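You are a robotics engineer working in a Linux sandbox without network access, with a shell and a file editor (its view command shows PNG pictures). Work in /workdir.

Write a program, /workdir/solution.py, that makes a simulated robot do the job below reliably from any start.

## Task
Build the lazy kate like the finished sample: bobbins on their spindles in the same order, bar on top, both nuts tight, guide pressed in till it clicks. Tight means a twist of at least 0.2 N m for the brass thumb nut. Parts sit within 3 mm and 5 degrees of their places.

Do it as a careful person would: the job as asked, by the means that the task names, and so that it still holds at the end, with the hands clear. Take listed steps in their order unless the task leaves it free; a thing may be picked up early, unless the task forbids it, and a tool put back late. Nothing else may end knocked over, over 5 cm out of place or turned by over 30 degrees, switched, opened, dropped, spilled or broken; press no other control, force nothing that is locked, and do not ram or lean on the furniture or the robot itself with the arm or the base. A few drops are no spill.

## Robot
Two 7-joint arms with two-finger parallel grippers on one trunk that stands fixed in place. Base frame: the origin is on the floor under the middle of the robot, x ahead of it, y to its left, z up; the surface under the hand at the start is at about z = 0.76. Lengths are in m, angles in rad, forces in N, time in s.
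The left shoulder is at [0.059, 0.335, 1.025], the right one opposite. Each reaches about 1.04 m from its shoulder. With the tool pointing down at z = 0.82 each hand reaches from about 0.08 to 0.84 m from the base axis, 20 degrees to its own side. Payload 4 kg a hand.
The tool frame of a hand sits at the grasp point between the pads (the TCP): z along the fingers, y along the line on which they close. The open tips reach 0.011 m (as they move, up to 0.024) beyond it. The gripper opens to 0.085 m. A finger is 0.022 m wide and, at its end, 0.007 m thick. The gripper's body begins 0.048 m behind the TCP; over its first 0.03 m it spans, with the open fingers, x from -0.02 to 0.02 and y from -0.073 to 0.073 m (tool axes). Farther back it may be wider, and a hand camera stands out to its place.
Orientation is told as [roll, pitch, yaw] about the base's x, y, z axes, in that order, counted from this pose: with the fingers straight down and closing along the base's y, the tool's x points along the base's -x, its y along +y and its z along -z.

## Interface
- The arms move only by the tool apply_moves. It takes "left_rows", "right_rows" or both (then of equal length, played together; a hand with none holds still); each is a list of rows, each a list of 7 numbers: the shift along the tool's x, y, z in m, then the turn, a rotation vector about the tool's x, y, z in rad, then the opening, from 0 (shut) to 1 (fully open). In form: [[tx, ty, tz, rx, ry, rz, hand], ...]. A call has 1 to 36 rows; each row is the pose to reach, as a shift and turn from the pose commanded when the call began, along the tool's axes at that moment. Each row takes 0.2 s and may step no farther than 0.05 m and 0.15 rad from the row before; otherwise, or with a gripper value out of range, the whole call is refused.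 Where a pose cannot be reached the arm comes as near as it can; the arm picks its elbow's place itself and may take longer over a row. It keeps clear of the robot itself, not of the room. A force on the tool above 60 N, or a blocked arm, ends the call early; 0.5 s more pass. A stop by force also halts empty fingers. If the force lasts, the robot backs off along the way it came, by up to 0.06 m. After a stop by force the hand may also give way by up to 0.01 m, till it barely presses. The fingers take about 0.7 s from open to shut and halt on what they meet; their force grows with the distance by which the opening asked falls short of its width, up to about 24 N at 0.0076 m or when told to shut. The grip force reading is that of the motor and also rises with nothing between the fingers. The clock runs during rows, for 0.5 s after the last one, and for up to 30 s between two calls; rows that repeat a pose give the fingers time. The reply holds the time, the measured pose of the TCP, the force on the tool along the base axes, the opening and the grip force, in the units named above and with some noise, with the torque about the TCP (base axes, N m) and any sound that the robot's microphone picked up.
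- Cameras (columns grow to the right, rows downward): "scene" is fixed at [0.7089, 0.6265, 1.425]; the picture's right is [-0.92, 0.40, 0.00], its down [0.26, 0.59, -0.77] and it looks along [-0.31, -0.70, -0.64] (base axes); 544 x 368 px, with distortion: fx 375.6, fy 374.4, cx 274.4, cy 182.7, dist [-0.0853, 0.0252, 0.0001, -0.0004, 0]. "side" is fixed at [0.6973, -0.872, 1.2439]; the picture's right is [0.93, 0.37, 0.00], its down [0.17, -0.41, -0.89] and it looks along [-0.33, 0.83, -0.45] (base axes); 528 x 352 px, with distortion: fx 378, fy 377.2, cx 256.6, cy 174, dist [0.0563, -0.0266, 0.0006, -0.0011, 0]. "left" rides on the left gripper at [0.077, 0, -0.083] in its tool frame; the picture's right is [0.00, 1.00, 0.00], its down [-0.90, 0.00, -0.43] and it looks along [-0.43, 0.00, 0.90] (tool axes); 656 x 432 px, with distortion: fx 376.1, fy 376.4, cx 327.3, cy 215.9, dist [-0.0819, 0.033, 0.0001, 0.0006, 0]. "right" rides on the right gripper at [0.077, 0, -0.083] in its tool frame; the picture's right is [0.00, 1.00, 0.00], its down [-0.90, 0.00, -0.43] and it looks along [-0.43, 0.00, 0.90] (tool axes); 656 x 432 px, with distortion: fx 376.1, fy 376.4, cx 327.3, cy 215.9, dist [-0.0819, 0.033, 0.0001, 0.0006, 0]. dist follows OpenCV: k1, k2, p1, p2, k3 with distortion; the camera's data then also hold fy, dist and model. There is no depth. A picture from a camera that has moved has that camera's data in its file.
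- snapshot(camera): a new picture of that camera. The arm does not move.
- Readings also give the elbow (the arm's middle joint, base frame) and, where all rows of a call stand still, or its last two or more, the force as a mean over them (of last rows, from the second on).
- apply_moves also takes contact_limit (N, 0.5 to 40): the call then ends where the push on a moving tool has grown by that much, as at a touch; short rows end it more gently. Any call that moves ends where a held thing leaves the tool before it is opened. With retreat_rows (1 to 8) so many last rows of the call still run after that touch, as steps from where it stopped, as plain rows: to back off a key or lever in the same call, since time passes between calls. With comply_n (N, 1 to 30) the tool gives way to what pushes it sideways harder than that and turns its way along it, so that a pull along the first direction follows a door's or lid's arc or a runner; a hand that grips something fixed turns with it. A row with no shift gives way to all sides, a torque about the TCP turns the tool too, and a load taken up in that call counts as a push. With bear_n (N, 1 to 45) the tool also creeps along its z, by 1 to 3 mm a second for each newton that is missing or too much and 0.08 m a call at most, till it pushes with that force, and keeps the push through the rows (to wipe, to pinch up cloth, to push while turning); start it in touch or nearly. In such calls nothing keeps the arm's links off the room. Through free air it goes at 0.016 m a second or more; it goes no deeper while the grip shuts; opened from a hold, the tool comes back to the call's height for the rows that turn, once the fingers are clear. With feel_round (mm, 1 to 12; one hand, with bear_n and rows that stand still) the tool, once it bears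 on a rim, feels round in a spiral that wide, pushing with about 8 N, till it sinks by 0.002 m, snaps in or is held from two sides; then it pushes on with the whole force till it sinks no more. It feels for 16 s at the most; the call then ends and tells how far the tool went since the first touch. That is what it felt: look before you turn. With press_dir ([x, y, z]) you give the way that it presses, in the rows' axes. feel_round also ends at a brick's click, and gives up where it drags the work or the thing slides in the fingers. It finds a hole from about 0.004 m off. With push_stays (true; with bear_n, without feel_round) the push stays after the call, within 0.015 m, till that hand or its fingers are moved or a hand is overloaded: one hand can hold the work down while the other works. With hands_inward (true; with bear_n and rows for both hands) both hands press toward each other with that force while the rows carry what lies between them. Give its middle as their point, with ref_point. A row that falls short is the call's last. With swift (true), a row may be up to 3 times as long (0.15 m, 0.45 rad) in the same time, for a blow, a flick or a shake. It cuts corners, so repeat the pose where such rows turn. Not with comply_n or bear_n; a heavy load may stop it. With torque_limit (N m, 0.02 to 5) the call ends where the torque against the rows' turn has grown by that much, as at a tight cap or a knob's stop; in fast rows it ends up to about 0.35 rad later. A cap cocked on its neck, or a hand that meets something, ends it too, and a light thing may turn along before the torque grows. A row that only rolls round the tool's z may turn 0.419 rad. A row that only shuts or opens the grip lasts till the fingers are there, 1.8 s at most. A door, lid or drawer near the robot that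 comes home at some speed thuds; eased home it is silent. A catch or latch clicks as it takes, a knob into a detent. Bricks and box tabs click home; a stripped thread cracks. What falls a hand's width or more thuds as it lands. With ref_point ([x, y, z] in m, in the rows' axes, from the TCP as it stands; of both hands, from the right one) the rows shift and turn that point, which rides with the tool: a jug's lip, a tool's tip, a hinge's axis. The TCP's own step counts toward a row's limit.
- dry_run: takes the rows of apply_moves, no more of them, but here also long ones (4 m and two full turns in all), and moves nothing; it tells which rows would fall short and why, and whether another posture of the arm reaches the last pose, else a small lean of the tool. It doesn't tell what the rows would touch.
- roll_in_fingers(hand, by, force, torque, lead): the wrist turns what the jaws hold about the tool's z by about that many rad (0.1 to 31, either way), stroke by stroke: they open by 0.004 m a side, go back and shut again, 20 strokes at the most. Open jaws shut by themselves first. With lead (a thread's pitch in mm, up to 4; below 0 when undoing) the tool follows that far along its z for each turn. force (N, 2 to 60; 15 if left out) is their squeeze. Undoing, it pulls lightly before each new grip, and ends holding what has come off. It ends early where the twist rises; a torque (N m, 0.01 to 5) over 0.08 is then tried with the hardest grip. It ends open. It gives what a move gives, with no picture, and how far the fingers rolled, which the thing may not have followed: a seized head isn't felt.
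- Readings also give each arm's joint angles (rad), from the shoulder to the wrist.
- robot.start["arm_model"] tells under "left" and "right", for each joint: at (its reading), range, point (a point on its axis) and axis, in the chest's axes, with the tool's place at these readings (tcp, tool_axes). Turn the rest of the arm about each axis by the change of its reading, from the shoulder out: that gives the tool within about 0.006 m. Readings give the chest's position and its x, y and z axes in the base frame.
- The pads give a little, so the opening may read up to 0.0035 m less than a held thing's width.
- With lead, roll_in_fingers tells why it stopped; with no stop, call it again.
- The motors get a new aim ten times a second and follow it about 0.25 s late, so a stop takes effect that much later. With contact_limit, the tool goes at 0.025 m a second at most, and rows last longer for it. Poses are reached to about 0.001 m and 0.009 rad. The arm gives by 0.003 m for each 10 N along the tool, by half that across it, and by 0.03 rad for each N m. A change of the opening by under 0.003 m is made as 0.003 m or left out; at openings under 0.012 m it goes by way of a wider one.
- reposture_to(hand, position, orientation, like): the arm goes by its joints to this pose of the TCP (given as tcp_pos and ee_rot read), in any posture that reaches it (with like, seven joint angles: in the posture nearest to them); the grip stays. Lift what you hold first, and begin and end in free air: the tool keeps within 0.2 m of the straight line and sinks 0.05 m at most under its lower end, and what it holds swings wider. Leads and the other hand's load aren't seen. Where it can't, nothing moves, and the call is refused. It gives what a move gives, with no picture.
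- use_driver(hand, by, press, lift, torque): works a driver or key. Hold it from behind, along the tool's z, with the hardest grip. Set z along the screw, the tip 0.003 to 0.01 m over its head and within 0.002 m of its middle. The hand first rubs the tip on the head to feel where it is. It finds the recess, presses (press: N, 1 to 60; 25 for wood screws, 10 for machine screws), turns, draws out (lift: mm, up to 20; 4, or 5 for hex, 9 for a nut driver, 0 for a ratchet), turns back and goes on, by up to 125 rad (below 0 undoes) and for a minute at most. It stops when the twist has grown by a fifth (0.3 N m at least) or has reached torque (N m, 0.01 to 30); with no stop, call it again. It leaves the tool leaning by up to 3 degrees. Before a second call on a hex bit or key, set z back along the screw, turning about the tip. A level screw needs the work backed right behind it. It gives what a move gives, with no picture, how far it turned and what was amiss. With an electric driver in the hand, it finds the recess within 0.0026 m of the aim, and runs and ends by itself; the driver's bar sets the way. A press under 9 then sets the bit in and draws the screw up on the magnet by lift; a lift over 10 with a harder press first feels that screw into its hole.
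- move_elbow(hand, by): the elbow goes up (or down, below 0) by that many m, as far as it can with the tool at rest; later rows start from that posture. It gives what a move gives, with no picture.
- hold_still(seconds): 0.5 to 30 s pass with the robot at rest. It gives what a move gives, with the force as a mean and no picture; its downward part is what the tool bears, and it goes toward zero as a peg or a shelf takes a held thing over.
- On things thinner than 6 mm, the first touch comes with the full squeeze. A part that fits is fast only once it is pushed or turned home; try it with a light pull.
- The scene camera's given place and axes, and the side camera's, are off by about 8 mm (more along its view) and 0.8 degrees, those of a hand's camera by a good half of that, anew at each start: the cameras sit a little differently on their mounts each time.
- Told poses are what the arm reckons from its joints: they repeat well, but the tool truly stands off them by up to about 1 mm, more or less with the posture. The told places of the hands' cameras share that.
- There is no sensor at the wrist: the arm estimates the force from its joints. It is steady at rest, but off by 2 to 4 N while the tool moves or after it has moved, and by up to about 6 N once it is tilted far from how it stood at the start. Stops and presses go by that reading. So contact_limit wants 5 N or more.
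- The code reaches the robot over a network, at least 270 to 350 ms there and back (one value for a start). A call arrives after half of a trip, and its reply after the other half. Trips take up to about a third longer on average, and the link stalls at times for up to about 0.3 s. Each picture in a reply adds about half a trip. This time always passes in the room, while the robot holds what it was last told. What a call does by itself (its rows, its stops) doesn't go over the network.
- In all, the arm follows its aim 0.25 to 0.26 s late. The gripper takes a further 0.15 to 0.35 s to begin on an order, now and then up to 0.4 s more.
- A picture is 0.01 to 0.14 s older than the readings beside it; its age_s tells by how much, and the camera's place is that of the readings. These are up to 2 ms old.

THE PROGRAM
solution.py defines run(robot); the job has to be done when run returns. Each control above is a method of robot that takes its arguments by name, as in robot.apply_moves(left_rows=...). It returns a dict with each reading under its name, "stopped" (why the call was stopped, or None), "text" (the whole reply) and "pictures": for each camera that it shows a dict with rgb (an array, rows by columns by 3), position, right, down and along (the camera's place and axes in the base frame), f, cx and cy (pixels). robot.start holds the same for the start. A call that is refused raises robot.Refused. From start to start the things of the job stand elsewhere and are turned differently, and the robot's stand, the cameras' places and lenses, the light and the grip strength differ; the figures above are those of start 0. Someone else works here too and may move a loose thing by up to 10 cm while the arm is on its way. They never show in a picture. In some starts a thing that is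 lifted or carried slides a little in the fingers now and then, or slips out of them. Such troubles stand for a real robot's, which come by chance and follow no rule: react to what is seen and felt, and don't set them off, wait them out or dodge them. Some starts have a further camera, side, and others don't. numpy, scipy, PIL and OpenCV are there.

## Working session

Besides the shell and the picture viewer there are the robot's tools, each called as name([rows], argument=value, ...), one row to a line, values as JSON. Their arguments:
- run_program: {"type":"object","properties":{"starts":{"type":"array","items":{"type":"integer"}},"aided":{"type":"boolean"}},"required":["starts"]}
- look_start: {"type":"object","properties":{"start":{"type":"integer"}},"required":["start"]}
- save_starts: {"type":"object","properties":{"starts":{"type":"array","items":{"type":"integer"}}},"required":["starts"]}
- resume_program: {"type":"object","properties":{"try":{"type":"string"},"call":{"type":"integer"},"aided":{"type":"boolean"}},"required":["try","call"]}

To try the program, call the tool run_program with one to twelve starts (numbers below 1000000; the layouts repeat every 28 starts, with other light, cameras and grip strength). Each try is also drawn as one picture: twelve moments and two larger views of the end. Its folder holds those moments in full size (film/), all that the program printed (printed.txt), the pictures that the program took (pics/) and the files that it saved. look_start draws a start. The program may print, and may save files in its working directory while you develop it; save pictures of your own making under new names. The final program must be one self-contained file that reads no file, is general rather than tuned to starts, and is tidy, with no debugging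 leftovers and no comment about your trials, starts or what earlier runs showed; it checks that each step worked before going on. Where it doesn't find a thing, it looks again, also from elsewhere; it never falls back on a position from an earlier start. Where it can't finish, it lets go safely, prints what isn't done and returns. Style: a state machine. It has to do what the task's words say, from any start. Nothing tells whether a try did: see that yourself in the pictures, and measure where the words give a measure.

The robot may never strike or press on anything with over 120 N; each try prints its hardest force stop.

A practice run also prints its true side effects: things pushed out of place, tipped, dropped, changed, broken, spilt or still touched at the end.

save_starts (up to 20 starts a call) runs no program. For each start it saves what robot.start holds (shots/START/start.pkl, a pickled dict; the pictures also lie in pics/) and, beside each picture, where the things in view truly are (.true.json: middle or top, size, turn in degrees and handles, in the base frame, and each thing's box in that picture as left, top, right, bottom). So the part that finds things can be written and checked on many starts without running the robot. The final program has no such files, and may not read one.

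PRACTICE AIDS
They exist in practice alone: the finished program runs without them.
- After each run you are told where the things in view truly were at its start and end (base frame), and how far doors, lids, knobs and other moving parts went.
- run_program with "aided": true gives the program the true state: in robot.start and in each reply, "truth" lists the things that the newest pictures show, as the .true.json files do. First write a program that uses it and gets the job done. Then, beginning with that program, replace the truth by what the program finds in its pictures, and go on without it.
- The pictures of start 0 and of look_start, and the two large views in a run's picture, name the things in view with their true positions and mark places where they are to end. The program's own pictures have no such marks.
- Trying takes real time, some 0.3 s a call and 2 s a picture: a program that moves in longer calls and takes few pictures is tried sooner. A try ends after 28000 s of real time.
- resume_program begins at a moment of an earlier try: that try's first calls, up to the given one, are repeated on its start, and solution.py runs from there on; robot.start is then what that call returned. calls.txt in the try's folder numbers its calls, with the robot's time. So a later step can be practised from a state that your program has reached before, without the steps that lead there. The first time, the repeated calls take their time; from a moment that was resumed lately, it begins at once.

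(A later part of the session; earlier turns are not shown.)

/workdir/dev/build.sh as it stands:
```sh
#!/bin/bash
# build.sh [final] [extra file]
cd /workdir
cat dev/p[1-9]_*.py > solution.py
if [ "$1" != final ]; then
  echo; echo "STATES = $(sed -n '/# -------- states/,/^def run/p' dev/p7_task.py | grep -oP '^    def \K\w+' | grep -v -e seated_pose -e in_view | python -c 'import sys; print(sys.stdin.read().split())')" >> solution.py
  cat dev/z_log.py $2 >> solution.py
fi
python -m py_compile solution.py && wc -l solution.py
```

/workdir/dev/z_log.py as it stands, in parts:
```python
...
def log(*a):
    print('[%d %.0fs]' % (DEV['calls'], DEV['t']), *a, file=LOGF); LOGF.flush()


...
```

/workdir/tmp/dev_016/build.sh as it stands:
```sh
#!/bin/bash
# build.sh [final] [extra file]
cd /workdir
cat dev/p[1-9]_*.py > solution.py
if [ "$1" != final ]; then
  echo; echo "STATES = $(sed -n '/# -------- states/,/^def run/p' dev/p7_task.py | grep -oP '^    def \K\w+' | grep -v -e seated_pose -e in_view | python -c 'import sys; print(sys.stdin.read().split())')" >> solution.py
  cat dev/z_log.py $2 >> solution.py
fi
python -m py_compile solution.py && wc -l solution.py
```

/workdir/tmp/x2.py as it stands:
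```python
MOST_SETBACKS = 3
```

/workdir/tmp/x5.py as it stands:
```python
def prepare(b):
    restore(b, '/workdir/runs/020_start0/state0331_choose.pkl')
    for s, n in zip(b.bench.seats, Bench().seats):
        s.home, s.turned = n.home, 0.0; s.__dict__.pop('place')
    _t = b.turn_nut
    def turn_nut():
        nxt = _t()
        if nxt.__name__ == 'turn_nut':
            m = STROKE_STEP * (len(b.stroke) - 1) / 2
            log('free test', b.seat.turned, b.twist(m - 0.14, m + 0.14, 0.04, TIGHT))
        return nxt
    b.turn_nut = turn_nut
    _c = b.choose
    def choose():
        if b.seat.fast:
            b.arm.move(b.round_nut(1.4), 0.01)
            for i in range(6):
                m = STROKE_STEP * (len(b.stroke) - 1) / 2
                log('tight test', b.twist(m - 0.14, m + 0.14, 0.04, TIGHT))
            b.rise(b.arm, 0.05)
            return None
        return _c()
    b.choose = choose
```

```bash
cd /workdir; cut -c1-200 runs/024_start0/log.txt
```

```text
[331 0s] Traceback (most recent call last):
  File "solution.py", line 1678, in run
    b.run()
    ~~~~~^^
  File "solution.py", line 1156, in run
    state = state()
  File "solution.py", line 1653, in g
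    Dumper(open('state%04d_%s.pkl' % (DEV['calls'], name), 'wb')).dump({k: v for k, v in self.__dict__.items() if k != 'get_ready'})
    ~~~~~~~~~~~~~~~~~~~~~~~~~~~~~~~~~~~~~~~~~~~~~~~~~~~~~~~~~~~~~~~~~~^^^^^^^^^^^^^^^^^^^^^^^^^^^^^^^^^^^^^^^^^^^^^^^^^^^^^^^^^^^^^^
AttributeError: Can't get local object 'prepare.<locals>.turn_nut'
```

```bash
cd /workdir; sed -i "s/if k != 'get_ready'})/if not callable(v) or k == 'robot'})/" dev/z_log.py; dev/build.sh dev tmp/x5.py
```

```text
1705 solution.py
```

resume_program(try="020_start0", call=331, aided=true)

```text
start 0: the program ran to its end; ended at 1001 s after 147 calls; force stops 0; side effects: none; picture: runs/025_start0/film.png
truly, at the start (base frame, m): wooden spindle middle [0.628, 0.303, 0.84], turned -73.0 degrees; red bobbin middle [0.496, 0.077, 0.809], turned 10.0 degrees; wooden spindle middle [0.642, 0.255, 0.84], turned -73.0 degrees; yellow bobbin middle [0.484, 0.208, 0.809], turned -56.0 degrees; wooden spindle middle [0.657, 0.207, 0.84], turned -73.0 degrees; blue bobbin middle [0.468, 0.305, 0.809], turned -171.0 degrees; top bar middle [0.484, -0.348, 0.767], turned -90.0 degrees; brass thumb nut middle [0.513, -0.178, 0.768], turned -10.0 degrees; brass thumb nut middle [0.462, -0.038, 0.768], turned -155.0 degrees; white thread guide middle [0.564, 0.222, 0.788], turned -47.0 degrees; lazy kate base middle [0.613, -0.06, 0.842], turned -90.0 degrees; finished sample kate middle [0.633, -0.365, 0.854], turned -90.0 degrees; spindle stand middle [0.65, 0.231, 0.776], turned -73.0 degrees
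truly, at the end (base frame, m): wooden spindle middle [0.635, -0.128, 0.843], turned -75.0 degrees; red bobbin middle [0.634, 0.009, 0.838], turned 13.0 degrees; wooden spindle middle [0.635, -0.06, 0.843], turned -75.0 degrees; yellow bobbin middle [0.635, -0.061, 0.838], turned -62.0 degrees; wooden spindle middle [0.635, 0.008, 0.843], turned -49.0 degrees; blue bobbin middle [0.634, -0.128, 0.838], turned -167.0 degrees; top bar middle [0.636, -0.06, 0.904], turned -90.0 degrees; brass thumb nut middle [0.513, -0.178, 0.768], turned -10.0 degrees; brass thumb nut middle [0.635, -0.175, 0.919], turned -174.0 degrees; white thread guide middle [0.564, 0.222, 0.788], turned -47.0 degrees; lazy kate base middle [0.613, -0.06, 0.842], turned -90.0 degrees; finished sample kate middle [0.633, -0.365, 0.854], turned -90.0 degrees; ball winder core middle [0.84, -0.03, 0.807], turned -90.0 degrees; ball winder core middle [0.9, -0.11, 0.807], turned -90.0 degrees; ball winder crank middle [0.76, -0.47, 0.823], turned to 0.0 degrees (shut 0.0, open 360.0); ball winder chuck middle [0.91, -0.398, 0.811], turned to 0.0 degrees (shut 0.0, open 360.0)
truly, parts that move: ball winder crank turns from 0 (shut) to 360 (open) degrees: 0 at the start, 0 to 0 on the way, 0 at the end; ball winder chuck turns from 0 (shut) to 360 (open) degrees: 0 at the start, 0 to 0 on the way, 0 at the end
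Not done: left nut, thread guide
..........
```

```bash
cd /workdir; cut -c1-200 runs/025_start0/log.txt | sed 's/ p \[.*w 0/ w 0/'
```

```text
[331 0s] REACH_NUT right nut
[336 659s]    reach_nut nut [0] share 1.00 n131 moved (-0.8,-0.0,0.1) err(0.3,0.1,0.1) tilt 0/0.1
[346 684s] free test 2.8011379800443397 False
[354 708s] free test 5.877215617151345 False
[362 729s] free test 8.953058440475324 False
[369 748s]    call right {'torque_limit': 0.2} w 0.0261 stopped in row 7 (): the torque grew by the amount  
[370 750s] free test 12.033150332951129 True
[378 770s] free test 15.118229903440955 False
[386 791s] free test 18.20232761013693 False
[394 812s] free test 21.285414930933964 False
[402 832s] free test 24.358492280397304 False
[410 854s] free test 27.4353160271435 False
[418 875s] free test 30.519894972911544 False
[426 896s] free test 33.59597261001855 False
[434 917s] free test 36.67955641162734 False
[441 937s]    call right {'torque_limit': 0.2} w 0.0264 stopped in row 3 (): the torque grew by the amount  
[442 938s]    try_nut turned 39.8 resisted 1 -> turn_nut span 21 yaw -146.0
[449 952s]    call right {'torque_limit': 0.2} w 0.0261 stopped in row 3 (): the torque grew by the amount  
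[452 956s]    try_nut nut [1] share 1.00 n131 moved (0.1,0.1,-0.3) err(0.4,0.2,-0.3) tilt 0/0.1
[452 956s]    try_nut turned 41.1 resisted 2 -> choose span 21 yaw -173.0
[457 967s] tight test False
[460 972s]    call right {'torque_limit': 0.2} w 0.0264 stopped in row 3 (): the torque grew by the amount  
[461 974s] tight test True
[464 978s]    call right {'torque_limit': 0.2} w 0.0264 stopped in row 4 (): the torque grew by the amount  
[465 980s] tight test True
[468 984s]    call right {'torque_limit': 0.2} w 0.0261 stopped in row 3 (): the torque grew by the amount  
[469 986s] tight test True
[472 990s]    call right {'torque_limit': 0.2} w 0.0261 stopped in row 3 (): the torque grew by the amount  
[473 992s] tight test True
[476 996s]    call right {'torque_limit': 0.2} w 0.0261 stopped in row 3 (): the torque grew by the amount  
[477 998s] tight test True
[478 1000s] END ['left nut', 'thread guide']
```

```bash
cd /workdir; dev/build.sh dev tmp/x2.py
```

```text
1683 solution.py
```

run_program(starts=[169,171,172,173,174,176,177,179,182,186,191,195], aided=true)

```text
start 169: the program ran to its end; ended at 1406 s after 666 calls; force stops 0; side effects: none; picture: runs/026_start169/film.png
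truly, at the start (base frame, m): wooden spindle middle [0.615, 0.447, 0.84], turned -88.0 degrees; red bobbin middle [0.645, 0.579, 0.809], turned 11.0 degrees; wooden spindle middle [0.617, 0.397, 0.84], turned -88.0 degrees; yellow bobbin middle [0.533, 0.577, 0.809], turned 98.0 degrees; wooden spindle middle [0.619, 0.347, 0.84], turned -88.0 degrees; blue bobbin middle [0.521, 0.25, 0.809], turned 17.0 degrees; top bar middle [0.594, -0.205, 0.767], turned -90.0 degrees; brass thumb nut middle [0.527, 0.161, 0.768], turned 136.0 degrees; brass thumb nut middle [0.523, 0.067, 0.768], turned -166.0 degrees; white thread guide middle [0.651, 0.427, 0.788], turned 151.0 degrees; spindle stand middle [0.618, 0.372, 0.776], turned -88.0 degrees; lazy kate base middle [0.664, 0.09, 0.842], turned -90.0 degrees; finished sample kate middle [0.683, -0.215, 0.854], turned -90.0 degrees
truly, at the end (base frame, m): wooden spindle middle [0.684, 0.157, 0.843], turned -46.0 degrees; red bobbin middle [0.684, 0.158, 0.838], turned 38.0 degrees; wooden spindle middle [0.683, 0.089, 0.843], turned -149.0 degrees; yellow bobbin middle [0.684, 0.089, 0.838], turned 4.0 degrees; wooden spindle middle [0.682, 0.021, 0.843], turned -149.0 degrees; blue bobbin middle [0.682, 0.022, 0.838], turned 7.0 degrees; top bar middle [0.683, 0.089, 0.904], turned -91.0 degrees; brass thumb nut middle [0.685, 0.204, 0.919], turned 121.0 degrees; brass thumb nut middle [0.682, -0.026, 0.919], turned 158.0 degrees; white thread guide middle [0.625, 0.09, 0.801], turned 153.0 degrees; spindle stand middle [0.618, 0.372, 0.776], turned -88.0 degrees
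truly, parts that move: ball winder crank turns from 0 (shut) to 360 (open) degrees: 0 at the start, 0 to 0 on the way, 0 at the end; ball winder chuck turns from 0 (shut) to 360 (open) degrees: 0 at the start, 0 to 0 on the way, 0 at the end
right nut: the nut has not come down on the bar
The lazy kate is built
..........

start 171: the program ran to its end; ended at 573 s after 299 calls; force stops 0; side effects: none; picture: runs/026_start171/film.png
truly, at the start (base frame, m): wooden spindle middle [0.657, 0.324, 0.84], turned -93.0 degrees; red bobbin middle [0.572, 0.184, 0.809], turned -4.0 degrees; wooden spindle middle [0.654, 0.274, 0.84], turned -93.0 degrees; yellow bobbin middle [0.609, 0.443, 0.809], turned 130.0 degrees; wooden spindle middle [0.651, 0.224, 0.84], turned -93.0 degrees; blue bobbin middle [0.564, 0.281, 0.809], turned -42.0 degrees; top bar middle [0.574, -0.301, 0.767], turned -81.0 degrees; brass thumb nut middle [0.604, -0.044, 0.768], turned 14.0 degrees; brass thumb nut middle [0.6, -0.108, 0.768], turned 43.0 degrees; white thread guide middle [0.721, 0.399, 0.788], turned 124.0 degrees; finished sample kate middle [0.733, -0.315, 0.854], turned -90.0 degrees; lazy kate base middle [0.713, -0.01, 0.842], turned -90.0 degrees; spindle stand middle [0.653, 0.249, 0.776], turned -93.0 degrees
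truly, at the end (base frame, m): wooden spindle middle [0.735, 0.058, 0.843], turned -84.0 degrees; red bobbin middle [0.572, 0.184, 0.809], turned -4.0 degrees; wooden spindle middle [0.737, -0.008, 0.843], turned -148.0 degrees; yellow bobbin middle [0.609, 0.443, 0.809], turned 130.0 degrees; wooden spindle middle [0.735, -0.078, 0.843], turned -148.0 degrees; blue bobbin middle [0.704, 0.038, 0.815], turned 23.0 degrees; top bar middle [0.574, -0.301, 0.767], turned -81.0 degrees; brass thumb nut middle [0.604, -0.044, 0.768], turned 14.0 degrees; brass thumb nut middle [0.6, -0.108, 0.768], turned 43.0 degrees; white thread guide middle [0.721, 0.399, 0.788], turned 124.0 degrees; spindle stand middle [0.653, 0.25, 0.776], turned -93.0 degrees; finished sample kate middle [0.733, -0.315, 0.854], turned -90.0 degrees
truly, parts that move: ball winder crank turns from 0 (shut) to 360 (open) degrees: 0 at the start, 0 to 0 on the way, 0 at the end; ball winder chuck turns from 0 (shut) to 360 (open) degrees: 0 at the start, 0 to 0 on the way, 0 at the end; ball winder guide arm turns from 0 (shut) to 75 (open) degrees: 0 at the start, 0 to 0 on the way, 0 at the end
right bobbin: the bobbin slipped out of the fingers
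right bobbin: the part is not where it was
right bobbin: the part was not found
right bobbin: the part was not found
Not done: right bobbin, middle bobbin, left bobbin, top bar, right nut, left nut, thread guide
..........

start 172: the program ran to its end; ended at 1385 s after 646 calls; force stops 0; side effects: none; picture: runs/026_start172/film.png
truly, at the start (base frame, m): wooden spindle middle [0.639, 0.293, 0.84], turned -95.0 degrees; red bobbin middle [0.466, 0.095, 0.809], turned -68.0 degrees; wooden spindle middle [0.635, 0.243, 0.84], turned -95.0 degrees; yellow bobbin middle [0.443, 0.304, 0.809], turned -64.0 degrees; wooden spindle middle [0.631, 0.193, 0.84], turned -95.0 degrees; blue bobbin middle [0.523, 0.224, 0.809], turned -86.0 degrees; top bar middle [0.486, -0.373, 0.767], turned 74.0 degrees; brass thumb nut middle [0.509, -0.114, 0.768], turned -127.0 degrees; brass thumb nut middle [0.516, -0.205, 0.768], turned -56.0 degrees; white thread guide middle [0.663, 0.213, 0.804], turned 89.0 degrees; lazy kate base middle [0.613, -0.06, 0.842], turned -90.0 degrees; finished sample kate middle [0.633, -0.365, 0.854], turned -90.0 degrees; ball winder core middle [0.84, -0.03, 0.807], turned -90.0 degrees; ball winder crank middle [0.76, -0.47, 0.823], turned to 0.0 degrees (shut 0.0, open 360.0)
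truly, at the end (base frame, m): wooden spindle middle [0.635, -0.128, 0.843], turned -91.0 degrees; red bobbin middle [0.634, 0.009, 0.838], turned -56.0 degrees; wooden spindle middle [0.635, 0.008, 0.843], turned -56.0 degrees; yellow bobbin middle [0.634, -0.059, 0.838], turned -57.0 degrees; wooden spindle middle [0.635, -0.06, 0.843], turned -95.0 degrees; blue bobbin middle [0.635, -0.128, 0.838], turned -79.0 degrees; top bar middle [0.634, -0.06, 0.904], turned 90.0 degrees; brass thumb nut middle [0.635, -0.175, 0.919], turned -142.0 degrees; brass thumb nut middle [0.635, 0.055, 0.919], turned -84.0 degrees; white thread guide middle [0.707, 0.21, 0.77], turned 86.0 degrees; finished sample kate middle [0.633, -0.365, 0.854], turned -90.0 degrees; ball winder crank middle [0.76, -0.47, 0.823], turned to 0.0 degrees (shut 0.0, open 360.0); spindle stand middle [0.633, 0.218, 0.776], turned -95.0 degrees
truly, parts that move: ball winder crank turns from 0 (shut) to 360 (open) degrees: 0 at the start, 0 to 0 on the way, 0 at the end; ball winder chuck turns from 0 (shut) to 360 (open) degrees: 0 at the start, 0 to 0 on the way, 0 at the end; ball winder guide arm turns from 0 (shut) to 75 (open) degrees: 0 at the start, 0 to 0 on the way, 0 at the end
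thread guide: the part is not where it was
thread guide: the part cannot be reached
thread guide: the part cannot be reached
thread guide: the part cannot be reached
Not done: thread guide
..........

start 173: the program ran to its end; ended at 584 s after 304 calls; force stops 0; side effects: kate red on the floor; picture: runs/026_start173/film.png
truly, at the start (base frame, m): wooden spindle middle [0.645, 0.368, 0.84], turned -69.0 degrees; red bobbin middle [0.539, 0.188, 0.809], turned 43.0 degrees; wooden spindle middle [0.662, 0.321, 0.84], turned -69.0 degrees; yellow bobbin middle [0.53, 0.361, 0.809], turned 62.0 degrees; wooden spindle middle [0.68, 0.274, 0.84], turned -69.0 degrees; blue bobbin middle [0.629, 0.449, 0.809], turned -146.0 degrees; top bar middle [0.566, -0.224, 0.767], turned -90.0 degrees; brass thumb nut middle [0.558, 0.015, 0.768], turned -63.0 degrees; brass thumb nut middle [0.502, -0.005, 0.768], turned -72.0 degrees; white thread guide middle [0.494, 0.452, 0.788], turned 172.0 degrees; spindle stand middle [0.671, 0.297, 0.776], turned -69.0 degrees; finished sample kate middle [0.684, -0.265, 0.854], turned -90.0 degrees; lazy kate base middle [0.664, 0.04, 0.842], turned -90.0 degrees
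truly, at the end (base frame, m): wooden spindle middle [0.685, -0.028, 0.843], turned -85.0 degrees; red bobbin middle [0.294, 0.169, 0.049], turned 122.0 degrees; wooden spindle middle [0.685, 0.04, 0.843], turned -75.0 degrees; yellow bobbin middle [0.575, 0.157, 0.786], turned 1.0 degrees; wooden spindle middle [0.685, 0.108, 0.843], turned -45.0 degrees; blue bobbin middle [0.685, -0.028, 0.838], turned 142.0 degrees; top bar middle [0.566, -0.224, 0.767], turned -90.0 degrees; brass thumb nut middle [0.558, 0.015, 0.768], turned -63.0 degrees; brass thumb nut middle [0.502, -0.005, 0.768], turned -72.0 degrees; white thread guide middle [0.494, 0.452, 0.788], turned 172.0 degrees; spindle stand middle [0.671, 0.298, 0.776], turned -69.0 degrees; finished sample kate middle [0.684, -0.265, 0.854], turned -90.0 degrees
truly, parts that move: ball winder crank turns from 0 (shut) to 360 (open) degrees: 0 at the start, 0 to 0 on the way, 0 at the end; ball winder chuck turns from 0 (shut) to 360 (open) degrees: 0 at the start, 0 to 0 on the way, 0 at the end; ball winder guide arm turns from 0 (shut) to 75 (open) degrees: 0 at the start, 0 to 0 on the way, 0 at the end
middle bobbin: the bobbin slipped out of the fingers
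middle bobbin: the bobbin slipped out of the fingers
middle bobbin: the fingers did not close on the bobbin
middle bobbin: the part was not found
Not done: middle bobbin, left bobbin, top bar, right nut, left nut, thread guide
..........

start 174: the program ran to its end; ended at 1182 s after 534 calls; force stops 0; side effects: none; picture: runs/026_start174/film.png
truly, at the start (base frame, m): wooden spindle middle [0.702, 0.329, 0.84], turned -98.0 degrees; red bobbin middle [0.594, 0.303, 0.809], turned -106.0 degrees; wooden spindle middle [0.696, 0.279, 0.84], turned -98.0 degrees; yellow bobbin middle [0.683, 0.46, 0.809], turned 145.0 degrees; wooden spindle middle [0.689, 0.23, 0.84], turned -98.0 degrees; blue bobbin middle [0.535, 0.406, 0.809], turned 71.0 degrees; top bar middle [0.519, -0.287, 0.767], turned -87.0 degrees; brass thumb nut middle [0.572, -0.174, 0.768], turned -112.0 degrees; brass thumb nut middle [0.583, -0.403, 0.768], turned 148.0 degrees; white thread guide middle [0.608, 0.18, 0.788], turned -133.0 degrees; finished sample kate middle [0.684, -0.315, 0.854], turned -90.0 degrees
truly, at the end (base frame, m): wooden spindle middle [0.685, 0.058, 0.843], turned -68.0 degrees; red bobbin middle [0.685, 0.059, 0.838], turned -99.0 degrees; wooden spindle middle [0.685, -0.01, 0.843], turned -105.0 degrees; yellow bobbin middle [0.685, -0.011, 0.838], turned 67.0 degrees; wooden spindle middle [0.685, -0.078, 0.843], turned 166.0 degrees; blue bobbin middle [0.684, -0.079, 0.838], turned 56.0 degrees; top bar middle [0.685, -0.01, 0.904], turned -90.0 degrees; brass thumb nut middle [0.685, 0.105, 0.919], turned -146.0 degrees; brass thumb nut middle [0.685, -0.125, 0.919], turned 132.0 degrees; white thread guide middle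 [0.627, -0.01, 0.801], turned -133.0 degrees; finished sample kate middle [0.684, -0.315, 0.854], turned -90.0 degrees
truly, parts that move: ball winder crank turns from 0 (shut) to 360 (open) degrees: 0 at the start, 0 to 0 on the way, 0 at the end; ball winder chuck turns from 0 (shut) to 360 (open) degrees: 0 at the start, 0 to 0 on the way, 0 at the end
The lazy kate is built
..........

start 176: the program ran to its end; ended at 973 s after 438 calls; force stops 0; side effects: none; picture: runs/026_start176/film.png
truly, at the start (base frame, m): wooden spindle middle [0.755, 0.228, 0.84], turned -108.0 degrees; red bobbin middle [0.573, 0.076, 0.809], turned 116.0 degrees; wooden spindle middle [0.74, 0.181, 0.84], turned -108.0 degrees; yellow bobbin middle [0.683, 0.314, 0.809], turned -164.0 degrees; wooden spindle middle [0.725, 0.133, 0.84], turned -108.0 degrees; blue bobbin middle [0.589, 0.236, 0.809], turned -72.0 degrees; top bar middle [0.559, -0.397, 0.767], turned 82.0 degrees; brass thumb nut middle [0.624, -0.382, 0.768], turned -148.0 degrees; brass thumb nut middle [0.623, -0.472, 0.768], turned -88.0 degrees; white thread guide middle [0.687, 0.117, 0.804], turned 131.0 degrees; finished sample kate middle [0.733, -0.415, 0.854], turned -90.0 degrees; lazy kate base middle [0.713, -0.11, 0.842], turned -90.0 degrees
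truly, at the end (base frame, m): wooden spindle middle [0.734, -0.043, 0.843], turned -79.0 degrees; red bobbin middle [0.735, -0.044, 0.838], turned 128.0 degrees; wooden spindle middle [0.733, -0.111, 0.843], turned -153.0 degrees; yellow bobbin middle [0.734, -0.11, 0.838], turned 141.0 degrees; wooden spindle middle [0.733, -0.179, 0.843], turned 173.0 degrees; blue bobbin middle [0.733, -0.178, 0.838], turned -162.0 degrees; top bar middle [0.734, -0.111, 0.904], turned 89.0 degrees; brass thumb nut middle [0.732, -0.226, 0.919], turned 177.0 degrees; brass thumb nut middle [0.735, 0.004, 0.925], turned -130.0 degrees; white thread guide middle [0.645, 0.13, 0.77], turned 72.0 degrees; lazy kate base middle [0.712, -0.111, 0.842], turned -91.0 degrees; spindle stand middle [0.732, 0.157, 0.776], turned -107.0 degrees; ball winder core middle [0.94, -0.08, 0.807], turned -90.0 degrees; empty spool middle [1.0, 0.06, 0.811], turned -90.0 degrees; empty spool middle [1.02, 0.14, 0.811], turned -90.0 degrees; ball winder core middle [1.0, -0.16, 0.807], turned -90.0 degrees
truly, parts that move: ball winder crank turns from 0 (shut) to 360 (open) degrees: 0 at the start, 0 to 0 on the way, 0 at the end; ball winder chuck turns from 0 (shut) to 360 (open) degrees: 0 at the start, 0 to 0 on the way, 0 at the end; ball winder guide arm turns from 0 (shut) to 75 (open) degrees: 0 at the start, 0 to 0 on the way, 0 at the end
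left nut: the left hand fell short
left nut: the left hand fell short
left nut: the left hand fell short
left nut: the left hand fell short
left nut: the left hand fell short
left nut: the left hand fell short
Not done: left nut, thread guide
..........

start 177: the program ran to its end; ended at 1281 s after 530 calls; force stops 0; side effects: none; picture: runs/026_start177/film.png
truly, at the start (base frame, m): wooden spindle middle [0.688, 0.458, 0.84], turned -116.0 degrees; red bobbin middle [0.527, 0.226, 0.809], turned 99.0 degrees; wooden spindle middle [0.666, 0.413, 0.84], turned -116.0 degrees; yellow bobbin middle [0.626, 0.569, 0.809], turned 42.0 degrees; wooden spindle middle [0.645, 0.368, 0.84], turned -116.0 degrees; blue bobbin middle [0.531, 0.322, 0.809], turned -7.0 degrees; top bar middle [0.511, -0.237, 0.767], turned 95.0 degrees; brass thumb nut middle [0.542, 0.05, 0.768], turned -118.0 degrees; brass thumb nut middle [0.578, -0.221, 0.768], turned 120.0 degrees; white thread guide middle [0.701, 0.491, 0.788], turned -159.0 degrees; lazy kate base middle [0.664, 0.09, 0.842], turned -90.0 degrees
truly, at the end (base frame, m): wooden spindle middle [0.685, 0.158, 0.843], turned -116.0 degrees; red bobbin middle [0.686, 0.157, 0.838], turned 103.0 degrees; wooden spindle middle [0.684, 0.089, 0.843], turned 178.0 degrees; yellow bobbin middle [0.685, 0.089, 0.838], turned -28.0 degrees; wooden spindle middle [0.684, 0.021, 0.843], turned -152.0 degrees; blue bobbin middle [0.684, 0.02, 0.838], turned -11.0 degrees; top bar middle [0.684, 0.09, 0.904], turned 89.0 degrees; brass thumb nut middle [0.684, -0.025, 0.919], turned -134.0 degrees; brass thumb nut middle [0.685, 0.204, 0.919], turned 92.0 degrees; white thread guide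 middle [0.626, 0.09, 0.801], turned 110.0 degrees; spindle stand middle [0.655, 0.39, 0.776], turned -115.0 degrees
truly, parts that move: ball winder crank turns from 0 (shut) to 360 (open) degrees: 0 at the start, 0 to 0 on the way, 0 at the end; ball winder chuck turns from 0 (shut) to 360 (open) degrees: 0 at the start, 0 to 0 on the way, 0 at the end; ball winder guide arm turns from 0 (shut) to 75 (open) degrees: 0 at the start, 0 to 0 on the way, 0 at the end
The lazy kate is built
..........

start 179: the program ran to its end; ended at 1440 s after 633 calls; force stops 0; side effects: none; picture: runs/026_start179/film.png
truly, at the start (base frame, m): wooden spindle middle [0.697, 0.332, 0.84], turned -92.0 degrees; red bobbin middle [0.54, 0.091, 0.809], turned 30.0 degrees; wooden spindle middle [0.695, 0.282, 0.84], turned -92.0 degrees; yellow bobbin middle [0.599, 0.419, 0.809], turned 121.0 degrees; wooden spindle middle [0.693, 0.232, 0.84], turned -92.0 degrees; blue bobbin middle [0.692, 0.456, 0.809], turned -118.0 degrees; top bar middle [0.505, -0.317, 0.767], turned -91.0 degrees; brass thumb nut middle [0.539, -0.035, 0.768], turned -117.0 degrees; brass thumb nut middle [0.577, -0.205, 0.768], turned -49.0 degrees; white thread guide middle [0.525, 0.239, 0.788], turned -27.0 degrees; finished sample kate middle [0.684, -0.315, 0.854], turned -90.0 degrees; lazy kate base middle [0.664, -0.01, 0.842], turned -90.0 degrees
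truly, at the end (base frame, m): wooden spindle middle [0.687, 0.063, 0.843], turned -63.0 degrees; red bobbin middle [0.687, 0.063, 0.838], turned 36.0 degrees; wooden spindle middle [0.686, -0.004, 0.843], turned 155.0 degrees; yellow bobbin middle [0.686, -0.004, 0.838], turned 37.0 degrees; wooden spindle middle [0.685, -0.073, 0.843], turned 165.0 degrees; blue bobbin middle [0.684, -0.072, 0.838], turned 169.0 degrees; top bar middle [0.686, -0.005, 0.904], turned -91.0 degrees; brass thumb nut middle [0.688, 0.11, 0.919], turned -132.0 degrees; brass thumb nut middle [0.684, -0.12, 0.919], turned -67.0 degrees; white thread guide middle [0.628, -0.004, 0.801], turned -56.0 degrees; finished sample kate middle [0.684, -0.315, 0.854], turned -90.0 degrees
truly, parts that move: ball winder crank turns from 0 (shut) to 360 (open) degrees: 0 at the start, 0 to 0 on the way, 0 at the end; ball winder chuck turns from 0 (shut) to 360 (open) degrees: 0 at the start, 0 to 0 on the way, 0 at the end
middle spindle: the left hand fell short
right nut: the fingers did not close on the nut
The lazy kate is built
..........

start 182: the program ran to its end; ended at 1361 s after 605 calls; force stops 0; side effects: none; picture: runs/026_start182/film.png
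truly, at the start (base frame, m): wooden spindle middle [0.725, 0.44, 0.84], turned -90.0 degrees; red bobbin middle [0.567, 0.31, 0.809], turned 34.0 degrees; wooden spindle middle [0.725, 0.39, 0.84], turned -90.0 degrees; yellow bobbin middle [0.542, 0.414, 0.809], turned 101.0 degrees; wooden spindle middle [0.725, 0.34, 0.84], turned -90.0 degrees; blue bobbin middle [0.634, 0.46, 0.809], turned -136.0 degrees; top bar middle [0.559, -0.199, 0.767], turned -87.0 degrees; brass thumb nut middle [0.614, -0.178, 0.768], turned -149.0 degrees; brass thumb nut middle [0.58, -0.024, 0.768], turned -26.0 degrees; white thread guide middle [0.764, 0.363, 0.788], turned 39.0 degrees; spindle stand middle [0.725, 0.365, 0.776], turned -90.0 degrees; finished sample kate middle [0.733, -0.215, 0.854], turned -90.0 degrees
truly, at the end (base frame, m): wooden spindle middle [0.735, 0.157, 0.843], turned -75.0 degrees; red bobbin middle [0.734, 0.158, 0.838], turned -59.0 degrees; wooden spindle middle [0.734, 0.089, 0.843], turned -147.0 degrees; yellow bobbin middle [0.734, 0.09, 0.838], turned 79.0 degrees; wooden spindle middle [0.734, 0.021, 0.843], turned -150.0 degrees; blue bobbin middle [0.733, 0.021, 0.838], turned 161.0 degrees; top bar middle [0.733, 0.089, 0.904], turned -90.0 degrees; brass thumb nut middle [0.733, -0.026, 0.919], turned -172.0 degrees; brass thumb nut middle [0.735, 0.204, 0.919], turned -60.0 degrees; white thread guide middle [0.676, 0.09, 0.801], turned 40.0 degrees; spindle stand middle [0.725, 0.365, 0.776], turned -90.0 degrees
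truly, parts that move: ball winder crank turns from 0 (shut) to 360 (open) degrees: 0 at the start, 0 to 0 on the way, 0 at the end; ball winder chuck turns from 0 (shut) to 360 (open) degrees: 0 at the start, 0 to 0 on the way, 0 at the end
right bobbin: the part is not where it was
The lazy kate is built
..........

start 186: the program ran to its end; ended at 1348 s after 621 calls; force stops 0; side effects: none; picture: runs/026_start186/film.png
truly, at the start (base frame, m): wooden spindle middle [0.598, 0.392, 0.84], turned -91.0 degrees; red bobbin middle [0.484, 0.271, 0.809], turned 116.0 degrees; wooden spindle middle [0.597, 0.342, 0.84], turned -91.0 degrees; yellow bobbin middle [0.619, 0.5, 0.809], turned -59.0 degrees; wooden spindle middle [0.596, 0.292, 0.84], turned -91.0 degrees; blue bobbin middle [0.505, 0.489, 0.809], turned -92.0 degrees; top bar middle [0.504, -0.274, 0.767], turned -80.0 degrees; brass thumb nut middle [0.468, 0.073, 0.768], turned 11.0 degrees; brass thumb nut middle [0.495, -0.018, 0.768], turned 55.0 degrees; white thread guide middle [0.623, 0.197, 0.788], turned -86.0 degrees; spindle stand middle [0.596, 0.317, 0.776], turned -91.0 degrees; lazy kate base middle [0.614, 0.04, 0.842], turned -90.0 degrees; finished sample kate middle [0.634, -0.265, 0.854], turned -90.0 degrees
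truly, at the end (base frame, m): wooden spindle middle [0.635, 0.108, 0.843], turned -37.0 degrees; red bobbin middle [0.636, 0.109, 0.838], turned 107.0 degrees; wooden spindle middle [0.635, 0.04, 0.843], turned -149.0 degrees; yellow bobbin middle [0.636, 0.04, 0.838], turned -128.0 degrees; wooden spindle middle [0.635, -0.028, 0.843], turned -151.0 degrees; blue bobbin middle [0.636, -0.028, 0.838], turned -117.0 degrees; top bar middle [0.636, 0.04, 0.904], turned -90.0 degrees; brass thumb nut middle [0.635, -0.075, 0.919], turned -22.0 degrees; brass thumb nut middle [0.635, 0.155, 0.919], turned 29.0 degrees; white thread guide middle [0.577, 0.04, 0.801], turned -25.0 degrees; spindle stand middle [0.595, 0.319, 0.776], turned -91.0 degrees; finished sample kate middle [0.634, -0.265, 0.854], turned -90.0 degrees; ball winder crank middle [0.76, -0.37, 0.823], turned to 0.0 degrees (shut 0.0, open 360.0)
truly, parts that move: ball winder crank turns from 0 (shut) to 360 (open) degrees: 0 at the start, 0 to 0 on the way, 0 at the end; ball winder chuck turns from 0 (shut) to 360 (open) degrees: 0 at the start, 0 to 0 on the way, 0 at the end
top bar: the bar slipped out of the fingers
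The lazy kate is built
..........

start 191: the program ran to its end; ended at 1264 s after 556 calls; force stops 0; side effects: none; picture: runs/026_start191/film.png
truly, at the start (base frame, m): wooden spindle middle [0.695, 0.317, 0.84], turned -87.0 degrees; red bobbin middle [0.508, 0.431, 0.809], turned 55.0 degrees; wooden spindle middle [0.698, 0.267, 0.84], turned -87.0 degrees; yellow bobbin middle [0.654, 0.415, 0.809], turned -40.0 degrees; wooden spindle middle [0.701, 0.217, 0.84], turned -87.0 degrees; blue bobbin middle [0.562, 0.218, 0.809], turned -152.0 degrees; top bar middle [0.515, -0.282, 0.767], turned -94.0 degrees; brass thumb nut middle [0.53, 0.101, 0.768], turned 16.0 degrees; brass thumb nut middle [0.544, 0.008, 0.768], turned -2.0 degrees; white thread guide middle [0.638, 0.147, 0.788], turned -149.0 degrees; lazy kate base middle [0.663, -0.01, 0.842], turned -90.0 degrees; finished sample kate middle [0.683, -0.315, 0.854], turned -90.0 degrees; spindle stand middle [0.699, 0.242, 0.776], turned -87.0 degrees; ball winder crank middle [0.81, -0.42, 0.823], turned to 0.0 degrees (shut 0.0, open 360.0)
truly, at the end (base frame, m): wooden spindle middle [0.685, -0.078, 0.843], turned -90.0 degrees; red bobbin middle [0.685, 0.057, 0.838], turned 2.0 degrees; wooden spindle middle [0.685, -0.01, 0.843], turned -87.0 degrees; yellow bobbin middle [0.685, -0.011, 0.838], turned -105.0 degrees; wooden spindle middle [0.686, 0.058, 0.843], turned -46.0 degrees; blue bobbin middle [0.685, -0.078, 0.838], turned 143.0 degrees; top bar middle [0.685, -0.011, 0.904], turned -90.0 degrees; brass thumb nut middle [0.685, -0.126, 0.919], turned -12.0 degrees; brass thumb nut middle [0.686, 0.104, 0.919], turned -31.0 degrees; white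 thread guide middle [0.627, -0.01, 0.801], turned -83.0 degrees; finished sample kate middle [0.683, -0.315, 0.854], turned -90.0 degrees
truly, parts that move: ball winder crank turns from 0 (shut) to 360 (open) degrees: 0 at the start, 0 to 0 on the way, 0 at the end; ball winder chuck turns from 0 (shut) to 360 (open) degrees: 0 at the start, 0 to 0 on the way, 0 at the end
The lazy kate is built
..........

start 195: the program ran to its end; ended at 956 s after 510 calls; force stops 0; side effects: none; picture: runs/026_start195/film.png
truly, at the start (base frame, m): wooden spindle middle [0.705, 0.273, 0.84], turned -84.0 degrees; red bobbin middle [0.585, 0.179, 0.809], turned -105.0 degrees; wooden spindle middle [0.711, 0.224, 0.84], turned -84.0 degrees; yellow bobbin middle [0.604, 0.333, 0.809], turned 34.0 degrees; wooden spindle middle [0.716, 0.174, 0.84], turned -84.0 degrees; blue bobbin middle [0.566, 0.088, 0.809], turned -154.0 degrees; top bar middle [0.572, -0.304, 0.767], turned -94.0 degrees; brass thumb nut middle [0.627, -0.449, 0.768], turned 13.0 degrees; brass thumb nut middle [0.595, -0.115, 0.768], turned 172.0 degrees; white thread guide middle [0.647, 0.135, 0.769], turned 97.0 degrees; lazy kate base middle [0.713, -0.06, 0.842], turned -90.0 degrees; finished sample kate middle [0.733, -0.365, 0.854], turned -90.0 degrees; spindle stand middle [0.713, 0.199, 0.776], turned -84.0 degrees
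truly, at the end (base frame, m): wooden spindle middle [0.735, -0.128, 0.843], turned -87.0 degrees; red bobbin middle [0.736, 0.008, 0.838], turned -97.0 degrees; wooden spindle middle [0.735, -0.06, 0.843], turned -88.0 degrees; yellow bobbin middle [0.736, -0.06, 0.838], turned -14.0 degrees; wooden spindle middle [0.735, 0.008, 0.843], turned -53.0 degrees; blue bobbin middle [0.736, -0.128, 0.838], turned -144.0 degrees; top bar middle [0.736, -0.06, 0.904], turned -90.0 degrees; brass thumb nut middle [0.628, -0.45, 0.768], turned 13.0 degrees; brass thumb nut middle [0.736, -0.175, 0.919], turned -131.0 degrees; white thread guide middle [0.647, 0.135, 0.769], turned 97.0 degrees; finished sample kate middle [0.733, -0.365, 0.854], turned -90.0 degrees
truly, parts that move: ball winder crank turns from 0 (shut) to 360 (open) degrees: 0 at the start, 0 to 0 on the way, 0 at the end; ball winder chuck turns from 0 (shut) to 360 (open) degrees: 0 at the start, 0 to 0 on the way, 0 at the end; ball winder guide arm turns from 0 (shut) to 75 (open) degrees: 0 at the start, 0 to 0 on the way, 0 at the end
right nut: the nut slipped out of the fingers
right nut: the nut slipped out of the fingers
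right nut: the fingers did not close on the nut
right nut: the right hand fell short
Not done: right nut, left nut, thread guide
..........
```

```bash
cd /workdir; cat > dev/lg.sh <<'EOF'
#!/bin/bash
# lg.sh run from-pattern [lines]
f=$(ls -d /workdir/runs/*$1 | tail -1)/log.txt
grep -m1 -A${3:-40} -e "$2" $f | sed -e 's/the force on the tool changed//; s/ tilt 0\/0\.[0-9]//; s/  */ /g; s/stopped in row/row/; s/ M \[[^]]*\]//' | cut -c1-${4:-190}
EOF
chmod +x dev/lg.sh; dev/lg.sh 026_start171 'plan right bobbin'; echo; dev/lg.sh 026_start173 'plan middle bobbin'
```

```text
[158 328s] plan right bobbin left cost 1.6 from [0.5638 0.281 0.809 ] tilt 0.50 az -0.79 -> -0.93
[161 334s] pick bobbin [36] share 1.00 n75 moved (-0.2,-0.5,-0.3) err(-0.5,-0.4,-0.3)
[170 352s] !! FAILED carry Dropped('the bobbin slipped out of the fingers')
[170 352s] RECOVER right bobbin
[171 354s] SURVEY right bobbin
[211 408s] stock bas (0.4,-0.3,0.0) | sam (-0.2,0.1,0.0) | sta (-0.6,-0.8,0.0) | bob (-0.7,0.5,0.4) | bob (0.2,0.5,-0.2) | bob (2.3,-4.6,2.3) LYING | bar (-1.3,-0.9,-0.8) | nut (0.1,-0.4,0.1
[214 430s] reposture_to left {'hand': 'left'} p [0.4398, 0.4502, 1.0999] F [0.3, -0.2, -0.6] w 0.0851 
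[215 430s] plan right bobbin right cost 5.0 from [0.7063 0.0334 0.8173] tilt 0.50 az -0.03 -> -2.10
[218 437s] pick bobbin [49] share 0.28 n47 moved (-2.6,2.0,0.0) err(-0.3,-2.6,2.3) tilt 90/89.8
[218 437s] !! FAILED pick StepFailed('the part is not where it was')
[218 437s] RECOVER right bobbin
[219 440s] SURVEY right bobbin
[257 490s] stock bas (0.6,0.1,0.0) | sam (-0.3,0.5,0.0) | sta (-0.4,-0.8,0.1) | bob (-0.0,0.4,-0.2) | bob (0.1,0.9,1.8) | bar (-1.6,-0.4,-1.1) | nut (-0.1,0.9,0.6) | nut (0.2,0.6,0.4) | gui 
[257 490s] !! FAILED choose StepFailed('the part was not found')
[257 490s] RECOVER right bobbin
[257 490s] SURVEY right bobbin
[297 556s] stock bas (0.4,-0.1,0.0) | sam (-0.6,0.0,0.0) | sta (-0.4,-0.9,0.1) | bob (-0.1,0.6,0.5) | bob (0.3,0.5,-0.3) | bar (-1.4,-0.5,-1.1) | nut (0.2,0.5,0.4) | nut (-0.2,0.7,0.3) | gui
[297 556s] cpu 12
[297 556s] !! FAILED choose StepFailed('the part was not found')
[297 556s] RECOVER right bobbin
[297 556s] FINISH right bobbin
[299 572s] END ['right bobbin', 'middle bobbin', 'left bobbin', 'top bar', 'right nut', 'left nut', 'thread guide']

[195 382s] plan middle bobbin left cost 1.2 from [0.5306 0.3615 0.8096] tilt 0.35 az -0.52 -> -0.95
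[198 387s] pick bobbin [46] share 1.00 n117 moved (-0.6,-0.0,-0.4) err(0.1,0.4,0.2)
[205 402s] call left {} p [0.5879, 0.241, 1.0326] F [-1.1, 2.5, 0.3] w 0.0316 row 10 ): the held thing left the tool; thud 
[205 402s] !! FAILED carry Dropped('the bobbin slipped out of the fingers')
[205 402s] RECOVER middle bobbin
[205 402s] FIND_AGAIN middle bobbin
[207 406s] call left {} p [0.4393, 0.4501, 1.1001] F [-1.2, 0.9, -0.3] w 0.0 thud 
[207 406s] !! FAILED find_again Dropped('the bobbin slipped out of the fingers')
[207 406s] RECOVER middle bobbin
[208 408s] SURVEY middle bobbin
[223 436s] reposture_to left {'hand': 'left'} p [0.4398, 0.4497, 1.0998] F [-0.6, 1.8, 2.4] w 0.0853 
[249 468s] stock bas (0.2,0.4,0.0) | sam (-1.2,0.0,0.0) | sta (0.3,0.4,0.6) | bob (0.6,-0.0,2.0) LYING | bob (79.3,-74.9,27.4) LYING | bar (-0.6,-0.0,-0.2) | nut (0.3,0.6,0.8) | nut (0.3,1.0
[249 468s] cpu 13
[250 468s] plan middle bobbin left cost 4.7 from [0.5786 0.158 0.788 ] tilt 0.00 az 1.57 -> -0.10
[253 491s] pick bobbin [59] share 0.81 n111 moved (-0.8,0.3,-0.7) err(-0.2,0.3,1.3) tilt 90/90.0
[259 502s] !! FAILED pick StepFailed('the fingers did not close on the bobbin')
[259 502s] RECOVER middle bobbin
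[261 507s] SURVEY middle bobbin
[301 563s] stock bas (0.0,0.3,0.0) | sam (-1.7,0.0,0.0) | sta (0.3,0.3,0.1) | bar (-1.0,-0.2,-0.5) | nut (0.4,0.7,0.7) | nut (0.2,1.1,0.6) | gui (0.5,1.0,0.0) [0, 0, 0]
[301 563s] cpu 12
[301 563s] !! FAILED choose StepFailed('the part was not found')
[301 563s] RECOVER middle bobbin
[301 563s] FINISH middle bobbin
[304 584s] reposture_to left {'hand': 'left'} p [0.4399, 0.4502, 1.1003] F [-0.9, 1.9, 0.4] w 0.0853 
[304 584s] END ['middle bobbin', 'left bobbin', 'top bar', 'right nut', 'left nut', 'thread guide']
```

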